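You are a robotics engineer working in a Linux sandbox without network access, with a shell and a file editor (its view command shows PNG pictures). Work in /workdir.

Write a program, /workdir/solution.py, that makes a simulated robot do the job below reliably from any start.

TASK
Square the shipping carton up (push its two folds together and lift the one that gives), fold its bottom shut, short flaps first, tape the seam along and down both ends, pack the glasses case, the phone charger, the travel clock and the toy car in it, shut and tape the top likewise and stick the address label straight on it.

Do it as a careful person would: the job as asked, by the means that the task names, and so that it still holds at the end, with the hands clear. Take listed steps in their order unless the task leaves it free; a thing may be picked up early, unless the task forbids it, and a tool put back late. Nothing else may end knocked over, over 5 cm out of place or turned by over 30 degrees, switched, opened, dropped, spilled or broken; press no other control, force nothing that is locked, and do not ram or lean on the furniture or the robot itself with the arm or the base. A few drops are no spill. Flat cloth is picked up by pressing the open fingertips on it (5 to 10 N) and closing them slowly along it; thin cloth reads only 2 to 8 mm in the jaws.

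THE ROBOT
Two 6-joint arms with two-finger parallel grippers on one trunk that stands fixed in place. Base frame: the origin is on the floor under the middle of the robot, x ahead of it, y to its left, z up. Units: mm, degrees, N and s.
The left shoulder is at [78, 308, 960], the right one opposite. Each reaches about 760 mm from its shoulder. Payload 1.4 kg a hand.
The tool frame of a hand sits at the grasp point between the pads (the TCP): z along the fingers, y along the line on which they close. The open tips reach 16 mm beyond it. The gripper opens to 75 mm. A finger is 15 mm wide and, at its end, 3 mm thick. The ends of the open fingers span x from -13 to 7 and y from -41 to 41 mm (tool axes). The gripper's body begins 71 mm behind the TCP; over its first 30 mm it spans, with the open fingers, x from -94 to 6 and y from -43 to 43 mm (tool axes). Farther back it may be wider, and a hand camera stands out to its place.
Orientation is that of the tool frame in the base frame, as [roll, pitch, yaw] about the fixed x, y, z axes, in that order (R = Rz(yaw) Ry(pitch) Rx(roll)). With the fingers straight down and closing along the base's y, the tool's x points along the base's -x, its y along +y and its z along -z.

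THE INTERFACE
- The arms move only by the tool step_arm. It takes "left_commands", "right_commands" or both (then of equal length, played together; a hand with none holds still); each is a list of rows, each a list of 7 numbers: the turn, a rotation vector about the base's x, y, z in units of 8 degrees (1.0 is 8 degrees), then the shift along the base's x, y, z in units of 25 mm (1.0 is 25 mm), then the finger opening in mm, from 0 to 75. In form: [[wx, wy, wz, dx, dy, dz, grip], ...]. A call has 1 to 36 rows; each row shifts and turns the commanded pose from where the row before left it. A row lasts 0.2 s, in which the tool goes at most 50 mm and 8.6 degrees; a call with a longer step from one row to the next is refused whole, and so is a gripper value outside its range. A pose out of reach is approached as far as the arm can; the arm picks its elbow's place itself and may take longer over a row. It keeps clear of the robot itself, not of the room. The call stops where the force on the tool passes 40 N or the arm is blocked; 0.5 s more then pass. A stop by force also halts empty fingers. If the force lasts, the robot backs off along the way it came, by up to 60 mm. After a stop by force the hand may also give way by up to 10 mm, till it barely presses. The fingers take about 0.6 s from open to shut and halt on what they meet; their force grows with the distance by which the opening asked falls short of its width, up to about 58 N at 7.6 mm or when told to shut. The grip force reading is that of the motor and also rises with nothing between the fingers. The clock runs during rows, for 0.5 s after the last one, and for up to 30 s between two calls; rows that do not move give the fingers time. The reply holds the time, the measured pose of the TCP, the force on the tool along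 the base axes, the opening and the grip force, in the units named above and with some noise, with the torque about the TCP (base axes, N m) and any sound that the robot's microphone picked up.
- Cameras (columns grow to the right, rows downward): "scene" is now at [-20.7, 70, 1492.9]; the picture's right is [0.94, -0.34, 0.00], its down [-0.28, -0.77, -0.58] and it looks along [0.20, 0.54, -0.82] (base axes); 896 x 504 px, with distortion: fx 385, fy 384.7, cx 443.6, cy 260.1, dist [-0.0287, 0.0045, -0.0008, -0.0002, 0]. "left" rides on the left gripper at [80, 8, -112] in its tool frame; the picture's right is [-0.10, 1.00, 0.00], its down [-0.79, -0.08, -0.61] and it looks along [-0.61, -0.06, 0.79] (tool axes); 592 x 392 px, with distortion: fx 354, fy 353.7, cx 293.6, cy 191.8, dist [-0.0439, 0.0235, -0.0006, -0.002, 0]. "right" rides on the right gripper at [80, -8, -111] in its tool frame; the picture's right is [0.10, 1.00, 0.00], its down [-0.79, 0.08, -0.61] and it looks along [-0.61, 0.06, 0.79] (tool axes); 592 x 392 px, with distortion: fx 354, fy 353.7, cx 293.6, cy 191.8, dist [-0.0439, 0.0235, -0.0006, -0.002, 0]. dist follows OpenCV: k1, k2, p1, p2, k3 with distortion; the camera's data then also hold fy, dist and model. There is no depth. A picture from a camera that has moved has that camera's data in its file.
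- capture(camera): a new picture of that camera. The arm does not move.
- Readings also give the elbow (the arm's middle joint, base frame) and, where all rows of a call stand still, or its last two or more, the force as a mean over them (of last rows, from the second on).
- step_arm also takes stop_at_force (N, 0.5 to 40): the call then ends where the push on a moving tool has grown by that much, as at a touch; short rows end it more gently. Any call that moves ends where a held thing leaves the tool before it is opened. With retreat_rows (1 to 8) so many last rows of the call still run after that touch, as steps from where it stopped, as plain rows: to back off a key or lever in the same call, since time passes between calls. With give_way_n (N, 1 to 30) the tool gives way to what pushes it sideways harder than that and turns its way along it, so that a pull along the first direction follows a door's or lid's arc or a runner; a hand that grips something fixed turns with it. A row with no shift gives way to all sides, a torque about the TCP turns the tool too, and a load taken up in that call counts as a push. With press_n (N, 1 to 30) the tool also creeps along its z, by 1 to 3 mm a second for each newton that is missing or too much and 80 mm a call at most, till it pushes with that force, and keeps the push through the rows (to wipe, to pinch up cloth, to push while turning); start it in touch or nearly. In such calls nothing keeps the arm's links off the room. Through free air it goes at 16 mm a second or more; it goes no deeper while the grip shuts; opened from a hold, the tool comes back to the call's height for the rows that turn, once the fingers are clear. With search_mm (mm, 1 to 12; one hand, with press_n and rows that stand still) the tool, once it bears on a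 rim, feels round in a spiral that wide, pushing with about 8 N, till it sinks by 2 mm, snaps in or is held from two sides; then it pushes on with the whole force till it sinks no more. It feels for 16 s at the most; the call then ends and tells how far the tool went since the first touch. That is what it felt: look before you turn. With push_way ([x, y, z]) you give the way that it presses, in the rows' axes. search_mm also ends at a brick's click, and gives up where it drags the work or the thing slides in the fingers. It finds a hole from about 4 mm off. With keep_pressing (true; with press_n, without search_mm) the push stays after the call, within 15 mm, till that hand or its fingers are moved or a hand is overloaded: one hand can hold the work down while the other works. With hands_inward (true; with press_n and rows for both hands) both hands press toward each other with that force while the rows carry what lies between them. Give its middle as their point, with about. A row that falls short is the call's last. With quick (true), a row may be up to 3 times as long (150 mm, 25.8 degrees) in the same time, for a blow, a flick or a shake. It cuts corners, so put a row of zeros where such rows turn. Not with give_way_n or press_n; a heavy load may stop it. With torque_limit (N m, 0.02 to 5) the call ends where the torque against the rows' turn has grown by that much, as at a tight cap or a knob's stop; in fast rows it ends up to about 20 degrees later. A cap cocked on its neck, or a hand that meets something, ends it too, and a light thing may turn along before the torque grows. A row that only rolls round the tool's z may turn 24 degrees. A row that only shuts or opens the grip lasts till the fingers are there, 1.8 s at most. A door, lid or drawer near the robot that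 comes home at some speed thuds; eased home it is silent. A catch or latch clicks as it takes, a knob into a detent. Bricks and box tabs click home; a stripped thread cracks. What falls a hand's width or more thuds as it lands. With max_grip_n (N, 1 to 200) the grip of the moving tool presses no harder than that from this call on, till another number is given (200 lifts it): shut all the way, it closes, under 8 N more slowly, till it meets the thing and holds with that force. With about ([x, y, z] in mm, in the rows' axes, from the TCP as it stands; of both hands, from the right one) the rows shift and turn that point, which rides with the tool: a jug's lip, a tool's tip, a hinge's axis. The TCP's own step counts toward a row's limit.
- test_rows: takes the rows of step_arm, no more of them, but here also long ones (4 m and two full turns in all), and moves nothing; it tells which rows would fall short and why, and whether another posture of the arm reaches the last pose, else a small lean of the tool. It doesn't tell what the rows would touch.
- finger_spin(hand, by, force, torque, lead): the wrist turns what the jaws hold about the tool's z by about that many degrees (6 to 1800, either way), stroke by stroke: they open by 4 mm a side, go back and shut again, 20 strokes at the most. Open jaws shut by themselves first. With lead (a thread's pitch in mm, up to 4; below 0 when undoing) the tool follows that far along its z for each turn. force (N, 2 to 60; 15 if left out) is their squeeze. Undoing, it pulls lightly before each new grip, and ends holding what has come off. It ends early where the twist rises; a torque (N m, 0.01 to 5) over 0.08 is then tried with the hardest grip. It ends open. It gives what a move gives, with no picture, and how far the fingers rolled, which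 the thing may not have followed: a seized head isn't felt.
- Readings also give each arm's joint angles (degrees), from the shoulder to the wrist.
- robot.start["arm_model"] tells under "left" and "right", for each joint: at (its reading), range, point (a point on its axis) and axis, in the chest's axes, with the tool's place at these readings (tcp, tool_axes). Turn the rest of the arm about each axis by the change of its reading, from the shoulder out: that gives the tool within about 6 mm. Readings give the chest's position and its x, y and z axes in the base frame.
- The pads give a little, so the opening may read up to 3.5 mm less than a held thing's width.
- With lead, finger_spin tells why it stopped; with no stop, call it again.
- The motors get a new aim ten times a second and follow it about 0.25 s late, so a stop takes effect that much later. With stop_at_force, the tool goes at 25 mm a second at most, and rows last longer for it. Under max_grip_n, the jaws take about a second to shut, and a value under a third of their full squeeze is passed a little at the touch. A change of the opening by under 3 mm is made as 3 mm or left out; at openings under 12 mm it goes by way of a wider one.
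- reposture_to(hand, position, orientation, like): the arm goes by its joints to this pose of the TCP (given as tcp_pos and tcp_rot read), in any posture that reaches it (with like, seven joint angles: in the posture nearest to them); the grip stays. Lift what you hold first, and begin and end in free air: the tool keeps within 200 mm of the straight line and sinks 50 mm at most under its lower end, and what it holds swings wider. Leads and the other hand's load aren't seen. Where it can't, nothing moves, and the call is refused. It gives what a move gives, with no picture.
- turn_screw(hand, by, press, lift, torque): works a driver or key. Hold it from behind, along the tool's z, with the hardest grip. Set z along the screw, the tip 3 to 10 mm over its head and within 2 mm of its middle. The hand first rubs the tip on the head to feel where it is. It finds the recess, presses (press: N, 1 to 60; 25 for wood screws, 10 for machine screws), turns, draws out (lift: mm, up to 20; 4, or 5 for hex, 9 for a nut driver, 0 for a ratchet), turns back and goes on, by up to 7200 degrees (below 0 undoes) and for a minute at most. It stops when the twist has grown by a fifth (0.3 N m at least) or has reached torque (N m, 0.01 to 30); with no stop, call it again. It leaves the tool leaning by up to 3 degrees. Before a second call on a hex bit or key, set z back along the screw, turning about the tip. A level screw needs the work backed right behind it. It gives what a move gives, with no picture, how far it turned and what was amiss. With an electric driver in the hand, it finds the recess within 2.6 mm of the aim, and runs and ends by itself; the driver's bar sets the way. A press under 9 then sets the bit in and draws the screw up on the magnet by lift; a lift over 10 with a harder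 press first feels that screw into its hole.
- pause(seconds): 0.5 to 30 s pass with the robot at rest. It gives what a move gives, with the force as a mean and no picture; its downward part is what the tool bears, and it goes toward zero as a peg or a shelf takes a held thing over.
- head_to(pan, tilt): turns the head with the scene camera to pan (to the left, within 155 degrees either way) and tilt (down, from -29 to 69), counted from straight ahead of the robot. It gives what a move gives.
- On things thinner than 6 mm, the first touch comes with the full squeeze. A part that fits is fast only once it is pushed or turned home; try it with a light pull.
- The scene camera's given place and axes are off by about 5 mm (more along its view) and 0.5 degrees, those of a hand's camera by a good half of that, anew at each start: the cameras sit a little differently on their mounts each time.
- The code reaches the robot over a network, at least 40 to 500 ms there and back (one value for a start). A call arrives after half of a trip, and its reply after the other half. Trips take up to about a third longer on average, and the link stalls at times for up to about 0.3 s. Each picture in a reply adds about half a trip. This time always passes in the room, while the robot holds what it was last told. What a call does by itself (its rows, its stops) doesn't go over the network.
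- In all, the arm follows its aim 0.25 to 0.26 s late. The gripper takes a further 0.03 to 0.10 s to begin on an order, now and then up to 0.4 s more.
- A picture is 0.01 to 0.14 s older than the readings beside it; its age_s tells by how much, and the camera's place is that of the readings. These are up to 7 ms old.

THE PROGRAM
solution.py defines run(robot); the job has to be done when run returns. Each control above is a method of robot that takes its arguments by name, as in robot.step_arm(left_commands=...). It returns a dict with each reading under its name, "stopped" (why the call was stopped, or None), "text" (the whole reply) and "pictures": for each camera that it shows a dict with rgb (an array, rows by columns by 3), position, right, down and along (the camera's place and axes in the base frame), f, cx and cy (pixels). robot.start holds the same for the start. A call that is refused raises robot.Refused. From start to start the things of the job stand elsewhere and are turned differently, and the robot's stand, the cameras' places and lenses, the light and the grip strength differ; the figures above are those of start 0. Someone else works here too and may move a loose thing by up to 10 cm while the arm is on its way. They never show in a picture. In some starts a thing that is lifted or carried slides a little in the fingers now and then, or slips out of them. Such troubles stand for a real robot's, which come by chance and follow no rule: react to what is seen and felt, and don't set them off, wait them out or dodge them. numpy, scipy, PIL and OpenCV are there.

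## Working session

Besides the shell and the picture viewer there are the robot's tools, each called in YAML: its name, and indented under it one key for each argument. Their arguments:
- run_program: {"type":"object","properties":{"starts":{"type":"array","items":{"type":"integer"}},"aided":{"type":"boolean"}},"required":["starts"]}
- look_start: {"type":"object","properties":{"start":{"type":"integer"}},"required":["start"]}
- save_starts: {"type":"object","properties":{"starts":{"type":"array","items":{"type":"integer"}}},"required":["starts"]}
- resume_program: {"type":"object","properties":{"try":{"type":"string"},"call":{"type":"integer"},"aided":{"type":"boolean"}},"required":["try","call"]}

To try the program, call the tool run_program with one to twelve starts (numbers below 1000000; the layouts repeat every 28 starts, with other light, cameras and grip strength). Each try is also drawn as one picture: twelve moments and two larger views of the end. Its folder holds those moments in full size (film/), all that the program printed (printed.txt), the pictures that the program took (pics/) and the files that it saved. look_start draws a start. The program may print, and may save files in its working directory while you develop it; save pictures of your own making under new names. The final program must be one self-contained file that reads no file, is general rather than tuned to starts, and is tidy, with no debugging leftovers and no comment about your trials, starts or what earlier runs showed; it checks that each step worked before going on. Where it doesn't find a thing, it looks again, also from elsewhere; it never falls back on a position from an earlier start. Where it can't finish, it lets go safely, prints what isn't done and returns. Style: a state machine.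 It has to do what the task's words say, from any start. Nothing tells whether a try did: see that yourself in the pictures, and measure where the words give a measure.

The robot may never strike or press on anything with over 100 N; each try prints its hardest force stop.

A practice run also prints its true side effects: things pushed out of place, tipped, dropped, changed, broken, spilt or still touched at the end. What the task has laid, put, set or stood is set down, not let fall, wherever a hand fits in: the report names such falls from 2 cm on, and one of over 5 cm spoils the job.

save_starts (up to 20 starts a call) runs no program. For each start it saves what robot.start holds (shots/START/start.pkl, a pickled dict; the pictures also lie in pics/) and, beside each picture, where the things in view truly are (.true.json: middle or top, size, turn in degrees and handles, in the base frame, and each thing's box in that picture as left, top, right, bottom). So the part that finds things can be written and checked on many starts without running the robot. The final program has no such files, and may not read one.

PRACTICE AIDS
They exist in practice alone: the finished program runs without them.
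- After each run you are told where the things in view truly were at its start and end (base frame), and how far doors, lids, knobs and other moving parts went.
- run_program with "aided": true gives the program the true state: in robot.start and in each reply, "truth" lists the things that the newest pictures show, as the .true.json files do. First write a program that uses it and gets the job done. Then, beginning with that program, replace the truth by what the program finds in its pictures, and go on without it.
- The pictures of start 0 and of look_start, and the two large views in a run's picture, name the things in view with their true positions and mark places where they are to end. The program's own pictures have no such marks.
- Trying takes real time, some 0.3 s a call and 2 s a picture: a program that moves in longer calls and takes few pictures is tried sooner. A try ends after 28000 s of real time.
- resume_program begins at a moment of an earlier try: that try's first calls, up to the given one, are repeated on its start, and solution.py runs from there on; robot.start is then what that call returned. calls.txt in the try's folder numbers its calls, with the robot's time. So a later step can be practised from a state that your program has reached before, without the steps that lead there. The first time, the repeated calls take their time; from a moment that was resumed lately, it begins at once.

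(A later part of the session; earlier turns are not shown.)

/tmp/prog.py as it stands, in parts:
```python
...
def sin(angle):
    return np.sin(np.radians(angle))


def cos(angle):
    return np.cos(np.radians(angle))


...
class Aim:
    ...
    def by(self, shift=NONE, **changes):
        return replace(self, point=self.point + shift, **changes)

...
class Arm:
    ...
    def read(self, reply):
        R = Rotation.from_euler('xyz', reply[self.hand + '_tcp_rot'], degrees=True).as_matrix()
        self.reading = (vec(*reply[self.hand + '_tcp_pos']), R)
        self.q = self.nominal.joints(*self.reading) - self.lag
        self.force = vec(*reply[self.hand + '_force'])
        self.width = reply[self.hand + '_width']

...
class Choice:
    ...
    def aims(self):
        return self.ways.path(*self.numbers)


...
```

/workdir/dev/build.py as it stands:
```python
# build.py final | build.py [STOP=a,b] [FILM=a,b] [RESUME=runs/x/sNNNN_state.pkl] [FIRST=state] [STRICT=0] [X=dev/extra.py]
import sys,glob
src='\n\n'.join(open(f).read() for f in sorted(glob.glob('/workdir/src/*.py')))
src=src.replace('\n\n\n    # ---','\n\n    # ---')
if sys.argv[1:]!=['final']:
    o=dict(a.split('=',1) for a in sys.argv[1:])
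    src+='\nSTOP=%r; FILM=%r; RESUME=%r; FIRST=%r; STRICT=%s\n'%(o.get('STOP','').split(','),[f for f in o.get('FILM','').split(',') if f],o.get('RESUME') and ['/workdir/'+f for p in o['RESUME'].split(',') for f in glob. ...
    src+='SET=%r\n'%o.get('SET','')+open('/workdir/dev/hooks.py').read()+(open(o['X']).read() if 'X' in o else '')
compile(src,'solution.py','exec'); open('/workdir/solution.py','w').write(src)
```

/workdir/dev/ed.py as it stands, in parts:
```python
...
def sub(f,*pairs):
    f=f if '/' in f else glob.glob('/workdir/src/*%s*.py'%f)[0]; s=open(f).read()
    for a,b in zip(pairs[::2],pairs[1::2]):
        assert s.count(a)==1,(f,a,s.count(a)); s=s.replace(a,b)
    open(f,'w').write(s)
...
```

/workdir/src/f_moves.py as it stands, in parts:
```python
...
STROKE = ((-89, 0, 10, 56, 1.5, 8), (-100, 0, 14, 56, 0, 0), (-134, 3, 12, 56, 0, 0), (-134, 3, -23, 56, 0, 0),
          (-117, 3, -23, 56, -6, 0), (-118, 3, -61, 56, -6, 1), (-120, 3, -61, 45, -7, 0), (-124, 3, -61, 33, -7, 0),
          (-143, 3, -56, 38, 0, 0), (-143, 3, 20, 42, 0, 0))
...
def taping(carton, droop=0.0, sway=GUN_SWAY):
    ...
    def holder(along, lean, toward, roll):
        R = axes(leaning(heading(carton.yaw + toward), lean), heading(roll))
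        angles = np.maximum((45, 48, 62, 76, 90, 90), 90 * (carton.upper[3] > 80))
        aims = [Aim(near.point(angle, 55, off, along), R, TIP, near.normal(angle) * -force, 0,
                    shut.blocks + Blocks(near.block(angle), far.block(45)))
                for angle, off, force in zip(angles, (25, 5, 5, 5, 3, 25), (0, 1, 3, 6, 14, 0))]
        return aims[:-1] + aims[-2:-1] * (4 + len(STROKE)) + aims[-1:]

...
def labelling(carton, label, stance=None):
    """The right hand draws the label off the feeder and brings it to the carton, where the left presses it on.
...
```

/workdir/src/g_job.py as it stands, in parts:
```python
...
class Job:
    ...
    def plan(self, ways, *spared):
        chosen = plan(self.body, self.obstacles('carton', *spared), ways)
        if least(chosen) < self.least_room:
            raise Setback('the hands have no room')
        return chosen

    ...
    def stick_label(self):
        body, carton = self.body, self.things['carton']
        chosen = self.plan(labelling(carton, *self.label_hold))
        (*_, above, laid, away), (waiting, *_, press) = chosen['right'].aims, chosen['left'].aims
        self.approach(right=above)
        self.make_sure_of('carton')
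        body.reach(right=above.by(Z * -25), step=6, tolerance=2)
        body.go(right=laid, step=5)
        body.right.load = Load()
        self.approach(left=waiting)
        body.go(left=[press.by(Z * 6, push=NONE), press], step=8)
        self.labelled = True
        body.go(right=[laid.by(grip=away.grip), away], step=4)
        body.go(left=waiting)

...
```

resume_program:
  try: "095_start71"
  call: 605
  aided: true

```text
start 71: the program ran to its end; ended at 1682 s after 45 calls; force stops 0; side effects: none; picture: runs/097_start71/film.png
truly, at the start (base frame, mm): shipping carton middle [429.0, 206.0, 742.0], turned 14.0 degrees; glasses case middle [446.0, -167.0, 762.0], turned 96.0 degrees; shipping carton inside top [440.0, 163.0, 818.0], turned 14.0 degrees; phone charger middle [541.0, -239.0, 758.0], turned 90.0 degrees; travel clock middle [540.0, -164.0, 772.0], turned 99.0 degrees; toy car middle [535.0, -86.0, 763.0], turned 97.0 degrees; address label middle [714.0, -111.0, 815.0], turned -48.0 degrees; shipping carton left wall middle [395.0, 198.0, 748.0], turned to 2.0 degrees (shut 90.0, open 0.0); shipping carton left top flap middle [375.0, 280.0, 748.0], turned to 0.0 degrees (shut 90.0, open 0.0); shipping carton left bottom flap middle [415.0, 115.0, 748.0], turned to 0.0 degrees (shut 90.0, open 0.0); shipping carton front top flap middle [408.0, 292.0, 742.0], turned to 0.0 degrees (shut 90.0, open 0.0); shipping carton front bottom flap middle [450.0, 120.0, 742.0], turned to 0.0 degrees (shut 90.0, open 0.0); shipping carton back wall middle [575.0, 241.0, 751.0], turned to 178.0 degrees (shut 90.0, open 0.0); shipping carton back top flap middle [554.0, 328.0, 751.0], turned to 0.0 degrees (shut 90.0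, open 0.0); shipping carton back bottom flap middle [596.0, 155.0, 751.0], turned to 0.0 degrees (shut 90.0, open 0.0); red tape gun middle [462.0, 453.0, 769.0], turned 16.0 degrees
truly, at the end (base frame, mm): address label middle [601.0, 48.0, 845.0], turned 46.0 degrees
truly, parts that move: shipping carton left wall turns from 90 (shut) to 0 (open) degrees: 2 at the start, 2 to 87.4 on the way, 87.4 at the end; shipping carton left top flap turns from 90 (shut) to 0 (open) degrees: 0 at the start, 0 to 90 on the way, 90 at the end; shipping carton left bottom flap turns from 90 (shut) to 0 (open) degrees: 0 at the start, 0 to 0 on the way, 0 at the end; shipping carton front top flap turns from 90 (shut) to 0 (open) degrees: 0 at the start, 0 to 90.2 on the way, 90.2 at the end; shipping carton front bottom flap turns from 90 (shut) to 0 (open) degrees: 0 at the start, 0 to 0 on the way, 0 at the end; shipping carton back wall turns from 90 (shut) to 0 (open) degrees: 178 at the start, 92.6 to 178 on the way, 92.6 at the end; shipping carton back top flap turns from 90 (shut) to 0 (open) degrees: 0 at the start, 0 to 90.3 on the way, 90.3 at the end; shipping carton back bottom flap turns from 90 (shut) to 0 (open) degrees: 0 at the start, 0 to 0 on the way, 0 at the end
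```

```bash
cd /workdir && cut -c1-160 runs/097_start71/log.txt | sed 's/ tape.*address/ /' | head -40; python3 - <<'E'
exec(open('/workdir/dev/ed.py').read())
sub('g_job',"self.plan(labelling(carton, *self.label_hold))","self.plan(labelling(carton, *self.label_hold), 'label')")
E
python3 dev/build.py STRICT=4 RESUME='095_start70/s0219*' STOP=tip_over
```

```text
resumed 605 take_label 0.7
== take_label 605 t 0 cpu 0.5
  plan r 25/19 [ 28   3  76 261]
  found 611 label 0.66 [-2.  -9.4] 1
  plan r 14/11 [-59   8   0] l 25/22 [ 24 -25 247]
613 take r 0,0,2 p0 w40 rw=87 label=714,-111,815/-48/0
617 set_ r 0,1,3 p0 w0 rw=87 label=714,-111,818/-48/0
618 take r 1,2,-2 p0 w0 rw=87 label=701,-121,897/-49/21
== stick_label 621 t 1597.6 cpu 2.5
  plan r 13/13 [-59   8   0] l 25/22 [ 24 -25 247]
626 stic r -1,-1,-1 p0 w0 rw=87 label=593,51,869/45/23
627 stic r -1,0,-1 p0 w0 rw=87 label=600,49,851/45/11
630 stic l -2,1,0 p8 w0 rw=87
631 stic r -1,1,-5 p0 w14 rw=87 label=601,48,847/46/4
632 stic l 0,1,-3 p0 w0 rw=87 label=601,48,845/46/0
== smooth_label 632 t 1617.3 cpu 3.0
  seen 636 (598 95 -43.0) S c90 [90 90 90 90] -> (598 95 -42.9) S c90 [90 90 90 90] 0.93  
  plan l 25/8 [ 32 -15 270]
647 perf l 1,-2,0 p0 w0 rw=87
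  seen 649 (598 95 -42.9) S c90 [90 90 90 90] -> (598 94 -42.9) S c90 [90 90 90 90] 0.91  
== stop end 650 1681.1
```

resume_program:
  try: "095_start70"
  call: 219
  aided: true

```text
start 70: the program ran to its end; ended at 820 s after 61 calls; force stops 0; side effects: none; picture: runs/098_start70/film.png
truly, at the start (base frame, mm): glasses case middle [553.0, -133.0, 762.0], turned -78.0 degrees; shipping carton inside top [381.0, 265.0, 818.0], turned -93.0 degrees; phone charger middle [450.0, -73.0, 758.0], turned -84.0 degrees; travel clock middle [460.0, -148.0, 772.0], turned -75.0 degrees; toy car middle [474.0, -225.0, 763.0], turned -77.0 degrees; shipping carton right bottom flap middle [329.0, 83.0, 744.0], turned to -0.0 degrees (shut 90.0, open 0.0); shipping carton back bottom flap middle [328.0, 118.0, 751.0], turned to 0.0 degrees (shut 90.0, open 0.0); shipping carton right wall middle [414.0, 77.0, 744.0], turned to 2.0 degrees (shut 90.0, open 0.0); shipping carton front bottom flap middle [336.0, 268.0, 742.0], turned to 0.0 degrees (shut 90.0, open 0.0); shipping carton back wall middle [416.0, 113.0, 751.0], turned to 178.0 degrees (shut 90.0, open 0.0); shipping carton left bottom flap middle [342.0, 302.0, 748.0], turned to 0.0 degrees (shut 90.0, open 0.0); shipping carton left wall middle [427.0, 297.0, 748.0], turned to 2.0 degrees (shut 90.0, open 0.0); lost property tray middle [508.0, -142.0, 747.0], turned -80.0 degrees; shipping carton right top flap middle [499.0, 73.0, 744.0], turned to -0.0 degrees (shut 90.0, open 0.0); shipping carton back top flap middle [505.0, 107.0, 751.0], turned to 0.0 degrees (shut 90.0, open 0.0); shipping carton front top flap middle [514.0, 257.0, 742.0], turned to 0.0 degrees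 (shut 90.0, open 0.0)
truly, at the end (base frame, mm): shipping carton middle [552.0, 217.0, 866.0], turned 150.0 degrees; glasses case middle [553.0, -133.0, 762.0], turned -78.0 degrees; shipping carton inside top [513.0, 151.0, 911.0], turned 150.0 degrees; phone charger middle [450.0, -73.0, 758.0], turned -84.0 degrees; travel clock middle [460.0, -148.0, 772.0], turned -75.0 degrees; toy car middle [474.0, -225.0, 763.0], turned -77.0 degrees; address label middle [684.0, -139.0, 815.0], turned -106.0 degrees; shipping carton right bottom flap middle [450.0, 188.0, 913.0], turned to 91.0 degrees (shut 90.0, open 0.0)
truly, parts that move: shipping carton right bottom flap turns from 90 (shut) to 0 (open) degrees: -0 at the start, -0.7 to 165.4 on the way, 91 at the end; shipping carton back bottom flap turns from 90 (shut) to 0 (open) degrees: 0 at the start, -1.7 to 90.4 on the way, 90.4 at the end; shipping carton right wall turns from 90 (shut) to 0 (open) degrees: 2 at the start, 2 to 135 on the way, 90 at the end; shipping carton front bottom flap turns from 90 (shut) to 0 (open) degrees: 0 at the start, -1.8 to 90.4 on the way, 90.3 at the end; shipping carton back wall turns from 90 (shut) to 0 (open) degrees: 178 at the start, 45 to 178 on the way, 90 at the end; shipping carton left bottom flap turns from 90 (shut) to 0 (open) degrees: 0 at the start, -0.5 to 164.5 on the way, 90.7 at the end; shipping carton left wall turns from 90 (shut) to 0 (open) degrees: 2 at the start, 2 to 135 on the way, 90 at the end; shipping carton right top flap turns from 90 (shut) to 0 (open) degrees: -0 at the start, -0 to -0 on the way, 0 at the end
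```

```bash
cd /workdir && cut -c1-200 runs/098_start70/log.txt | head -70
```

```text
resumed 219 tape 1.3
== tape 219 t 0 cpu 0.8
  plan l 25/23 [45 28  0] r 25/21 [28 18  0]
229 perf l 1,-1,4 p0 w75 r 3,1,1 p0 w75  C=596,169,866/68/90
  seen 232 (515 189 -110.0) S c90 [90 90 90 90] -> (515 198 -111.5) S c90 [90 90 90 90] 0.94 err [-153.   57.    1.] -179.5 
  seen 232 (495 145 -209.9) S c90 [90 90 90 90] -> (534 152 -201.8) S c90 [90 90 90 90] 0.41 err [-33.  55.   1.] -269.8 
  plan l 25/23 [42 27  0] r 25/22 [32 18  0]
238 perf l 0,0,-4 p0 w75 r 2,0,-1 p0 w75  C=538,233,866/154/90
  seen 241 (498 155 -26.5) S c90 [90 90 90 90] -> (495 164 -25.8) S c90 [90 90 90 90] 0.88 err [ -76. -138.    1.] -179.8 
  seen 241 (515 198 -111.5) S c90 [90 90 90 90] -> (540 182 -115.3) S c90 [90 90 90 90] 0.51 err [-68. -18.   1.] -269.3 
  plan l 25/25 [  0   0 101 280]
  found 245 gun 0.82 [1.1 2.8] 1
  plan l 25/25 [ 0 60]
  plan l 25/25 [ 0 60]
250 take l 0,1,0 p0 w60  C=538,233,866/154/90
251 set_ l 0,0,0 p0 w22  C=538,233,866/154/90
  handle 8.7
253 take l 1,1,1 p0 w22  C=538,233,866/154/90
  plan l 25/25 [48] r 25/17 [ 81  46  70 172]
  handle 9.0
  plan l 25/25 [48] r 25/17 [ 81  46  70 172]
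262 tape r -6,-6,-8 p14 w0  C=538,233,866/154/90 R[13 -2 34] b47 y-1
263 tape l 2,-1,8 p0 w22  C=538,233,866/154/90 R[16 -3 25] b48 y-1
  >> 268 heard: rip, rip, rip, rip
269 tape l 0,2,-2 p0 w22  C=538,233,866/154/90 R[-143   -3  -22] b55 y-1
  >> 270 heard: rip
270 feel l 4,3,3 p4 w22  C=542,233,866/153/90 R[-124   -3  -19] b56 y1
  feel [1.5]
  >> 271 heard: rip, rip, snap
272 tape l 1,1,0 p0 w22 r 3,-6,7 p0 w0  C=552,217,866/150/90 R[-163   -4   23] b42 y2
276 put_ l 0,2,1 p0 w22  C=552,217,866/150/90
277 put_ l 1,1,3 p0 w60  C=552,217,866/150/90
  seen 279 (495 164 -25.8) S c90 [90 90 90 90] -> (505 151 -30.2) S c90 [90 90 90 90] 0.93 err [ -86. -132.    1.] -180.2 
  seen 279 (495 164 -25.8) S c90 [90 90 90 90] -> (505 151 -30.2) S c90 [90 90 90 90] 0.93 err [ -86. -132.    1.] -180.2 
  tape #####################
  tape ########
== stop tip_over 280 819.1
```

```bash
cd /workdir && cat > /tmp/t.py <<'E'
import glob,re,numpy as np
for f in sorted(glob.glob('runs/09[58]_*/log.txt')):
    out=[]
    for blk in open(f).read().split('== ')[1:]:
        if not blk.startswith('tape'): continue
        C=[list(map(int,m)) for m in re.findall(r'\d+ (?:tape|feel) [lr].* C=(-?\d+),(-?\d+),\d+/(-?\d+)',blk)]
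        if len(C)<3: continue
        a,b=np.array(C[-2]),np.array(C[-1]); y=np.radians((a[2]+135)%180-135); d=b-a
        out.append('%.0f,%.0f,%d%s'%(d[0]*np.cos(y)+d[1]*np.sin(y),-d[0]*np.sin(y)+d[1]*np.cos(y),d[2],'!' if 'SETBACK' in blk else ''))
    print(f[5:16],*out)
E
python3 /tmp/t.py
```

```text
095_start65 -1,-3,-2 8,-2,0 2,-3,-1 5,-0,1
095_start66
095_start67 3,-6,0 7,-0,-1 1,1,0 1,1,0
095_start68 0,-1,-1 5,-2,0 1,2,-3 11,7,-3! 9,5,-3
095_start69
095_start70 1,-5,-2 5,-4,0! 9,-4,0! 8,-4,-1!
095_start71 2,-6,-2 7,-3,1 4,3,-1 8,5,-1
095_start72
095_start73 -3,-3,-2 8,4,-3! 7,2,-3 3,4,-2 15,5,-2! 6,2,-1
095_start74 -3,-5,-1 3,-1,-1 1,1,0 5,2,-2
095_start75 2,-5,-2 7,-2,-1 1,1,-1 4,2,-1
095_start76 -1,-1,-2 10,3,-2 1,1,0 5,3,-2! 3,2,-1
098_start70 16,-10,-3
```

```bash
cd /workdir && python3 - <<'E'
exec(open('/workdir/dev/ed.py').read())
sub('f_moves',"        return aims[:-1] + aims[-2:-1] * (4 + len(STROKE)) + aims[-1:]","""        against = [aims[-2].by(brace=ahead * -0.65 * forward) for *_, forward, _ in STROKE]
        return aims[:-1] + aims[-2:-1] * 4 + against + aims[-1:]""")
E
python3 dev/build.py STRICT=4 RESUME='095_start70/s0219*' STOP=tip_over FILM=tape
```

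```text
(no output)
```

resume_program:
  try: "095_start70"
  call: 219
  aided: true

```text
start 70: the program ran to its end; ended at 877 s after 156 calls; force stops 0; side effects: none; picture: runs/099_start70/film.png
truly, at the start (base frame, mm): glasses case middle [553.0, -133.0, 762.0], turned -78.0 degrees; shipping carton inside top [381.0, 265.0, 818.0], turned -93.0 degrees; phone charger middle [450.0, -73.0, 758.0], turned -84.0 degrees; travel clock middle [460.0, -148.0, 772.0], turned -75.0 degrees; toy car middle [474.0, -225.0, 763.0], turned -77.0 degrees; shipping carton right bottom flap middle [329.0, 83.0, 744.0], turned to -0.0 degrees (shut 90.0, open 0.0); shipping carton back bottom flap middle [328.0, 118.0, 751.0], turned to 0.0 degrees (shut 90.0, open 0.0); shipping carton right wall middle [414.0, 77.0, 744.0], turned to 2.0 degrees (shut 90.0, open 0.0); shipping carton front bottom flap middle [336.0, 268.0, 742.0], turned to 0.0 degrees (shut 90.0, open 0.0); shipping carton back wall middle [416.0, 113.0, 751.0], turned to 178.0 degrees (shut 90.0, open 0.0); shipping carton left bottom flap middle [342.0, 302.0, 748.0], turned to 0.0 degrees (shut 90.0, open 0.0); shipping carton left wall middle [427.0, 297.0, 748.0], turned to 2.0 degrees (shut 90.0, open 0.0); lost property tray middle [508.0, -142.0, 747.0], turned -80.0 degrees; shipping carton right top flap middle [499.0, 73.0, 744.0], turned to -0.0 degrees (shut 90.0, open 0.0); shipping carton back top flap middle [505.0, 107.0, 751.0], turned to 0.0 degrees (shut 90.0, open 0.0); shipping carton front top flap middle [514.0, 257.0, 742.0], turned to 0.0 degrees (shut 90.0, open 0.0)
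truly, at the end (base frame, mm): shipping carton middle [541.0, 226.0, 866.0], turned 152.0 degrees; glasses case middle [553.0, -133.0, 762.0], turned -78.0 degrees; shipping carton inside top [504.0, 158.0, 911.0], turned 152.0 degrees; phone charger middle [450.0, -73.0, 758.0], turned -84.0 degrees; travel clock middle [460.0, -148.0, 772.0], turned -75.0 degrees; toy car middle [474.0, -225.0, 763.0], turned -77.0 degrees; address label middle [684.0, -139.0, 815.0], turned -106.0 degrees; shipping carton right bottom flap middle [440.0, 193.0, 913.0], turned to 90.9 degrees (shut 90.0, open 0.0)
truly, parts that move: shipping carton right bottom flap turns from 90 (shut) to 0 (open) degrees: -0 at the start, -0 to 91.1 on the way, 90.9 at the end; shipping carton back bottom flap turns from 90 (shut) to 0 (open) degrees: 0 at the start, 0 to 90.4 on the way, 90.4 at the end; shipping carton right wall turns from 90 (shut) to 0 (open) degrees: 2 at the start, 2 to 90.1 on the way, 90 at the end; shipping carton front bottom flap turns from 90 (shut) to 0 (open) degrees: 0 at the start, 0 to 90.4 on the way, 90.3 at the end; shipping carton back wall turns from 90 (shut) to 0 (open) degrees: 178 at the start, 89.9 to 178 on the way, 90 at the end; shipping carton left bottom flap turns from 90 (shut) to 0 (open) degrees: 0 at the start, 0 to 91.1 on the way, 90.6 at the end; shipping carton left wall turns from 90 (shut) to 0 (open) degrees: 2 at the start, 2 to 90.1 on the way, 90.1 at the end; shipping carton right top flap turns from 90 (shut) to 0 (open) degrees: -0 at the start, -0 to -0 on the way, 0 at the end
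```

```bash
cd /workdir && cut -c1-200 runs/099_start70/log.txt | tail -36
```

```text
315 tape r -2,-4,-8 p6 w0  C=541,234,866/154/90 R[12 -3 36] b47 y-1
317 tape r -5,-4,-10 p14 w0  C=540,233,866/154/90 R[13 -1 36] b47 y-1
319 tape l -2,1,1 p0 w22  C=540,233,866/154/90 R[10 -2 17] b46 y-1
  >> 325 heard: rip
325 tape l -5,-1,-6 p4 w22  C=540,233,866/154/90 R[ 9 -6 10] b46 y-2
327 tape l -6,-2,-7 p6 w22  C=540,233,866/154/90 R[ 9 -6  9] b46 y-2
329 tape l -9,-3,-12 p11 w22  C=540,233,866/154/90 R[10 -5  9] b47 y-2
  >> 331 heard: rip, rip, rip
331 tape l -7,1,-11 p8 w22  C=540,233,866/154/90 R[-102   -2   11] b55 y-1
333 tape l -1,1,-1 p0 w22  C=540,233,866/154/90 R[-110   -7   16] b56 y-2
335 tape l -3,2,-5 p0 w22  C=540,233,866/154/90 R[-147   -6   10] b55 y-2
337 tape l -4,3,-6 p0 w22  C=540,233,866/154/90 R[-147   -6  -27] b55 y-2
340 feel l 1,2,3 p0 w22  C=540,233,866/154/90 R[-125   -3  -18] b56 y-1
  >> 342 heard: rip
342 feel l 2,1,4 p4 w22  C=541,233,866/154/90 R[-124   -4  -19] b56 y-1
  feel [1.1]
344 tape l 2,3,5 p6 w22 r -8,-1,-10 p14 w0  C=541,233,866/154/90 R[-126   -4  -21] b55 y-1
  >> 346 heard: rip
346 tape l 3,1,4 p6 w22 r -8,-1,-10 p14 w0  C=541,233,866/154/90 R[-126   -4  -60] b55 y-1
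348 tape l 6,3,6 p7 w22 r -7,-1,-10 p14 w0  C=544,233,866/153/90 R[-125   -4  -58] b45 y0
  >> 350 heard: snap
350 tape l 9,2,8 p7 w22 r -7,-1,-10 p14 w0  C=545,233,866/153/90 R[-129   -2  -55] b33 y0
352 tape l 1,-2,4 p0 w22 r -4,-5,-10 p14 w0  C=545,232,866/153/90 R[-149   -8  -49] b38 y-2
354 tape l 0,0,2 p0 w22 r -4,-5,-10 p14 w0  C=545,232,866/153/90 R[-154   -8   23] b41 y-2
356 tape l -1,-1,2 p0 w22 r 0,-4,-2 p0 w0  C=541,226,866/152/90 R[-153   -2   23] b41 y-1
361 put_ l 0,0,2 p0 w22  C=541,226,866/152/90
363 put_ l -1,1,0 p0 w22  C=541,226,866/152/90
365 put_ l -1,1,0 p0 w22  C=541,226,866/152/90
367 put_ l -1,1,0 p0 w22  C=541,226,866/152/90
369 put_ l -3,-1,-1 p0 w60  C=541,226,866/152/90
371 put_ l 2,1,3 p0 w60  C=541,226,866/152/90
  seen 374 (498 164 -25.5) S c90 [90 90 90 90] -> (496 158 -28.1) S c90 [90 90 90 90] 0.94 err [ -82. -135.    1.] -180.1 
  seen 374 (498 164 -25.5) S c90 [90 90 90 90] -> (496 158 -28.1) S c90 [90 90 90 90] 0.94 err [ -82. -135.    1.] -180.1 
  tape #####################
  tape ########
== stop tip_over 375 875.5
```

```bash
cd /workdir && python3 dev/build.py STRICT=6 && rm -rf src_100 && cp -r src src_100
```

```text
(no output)
```

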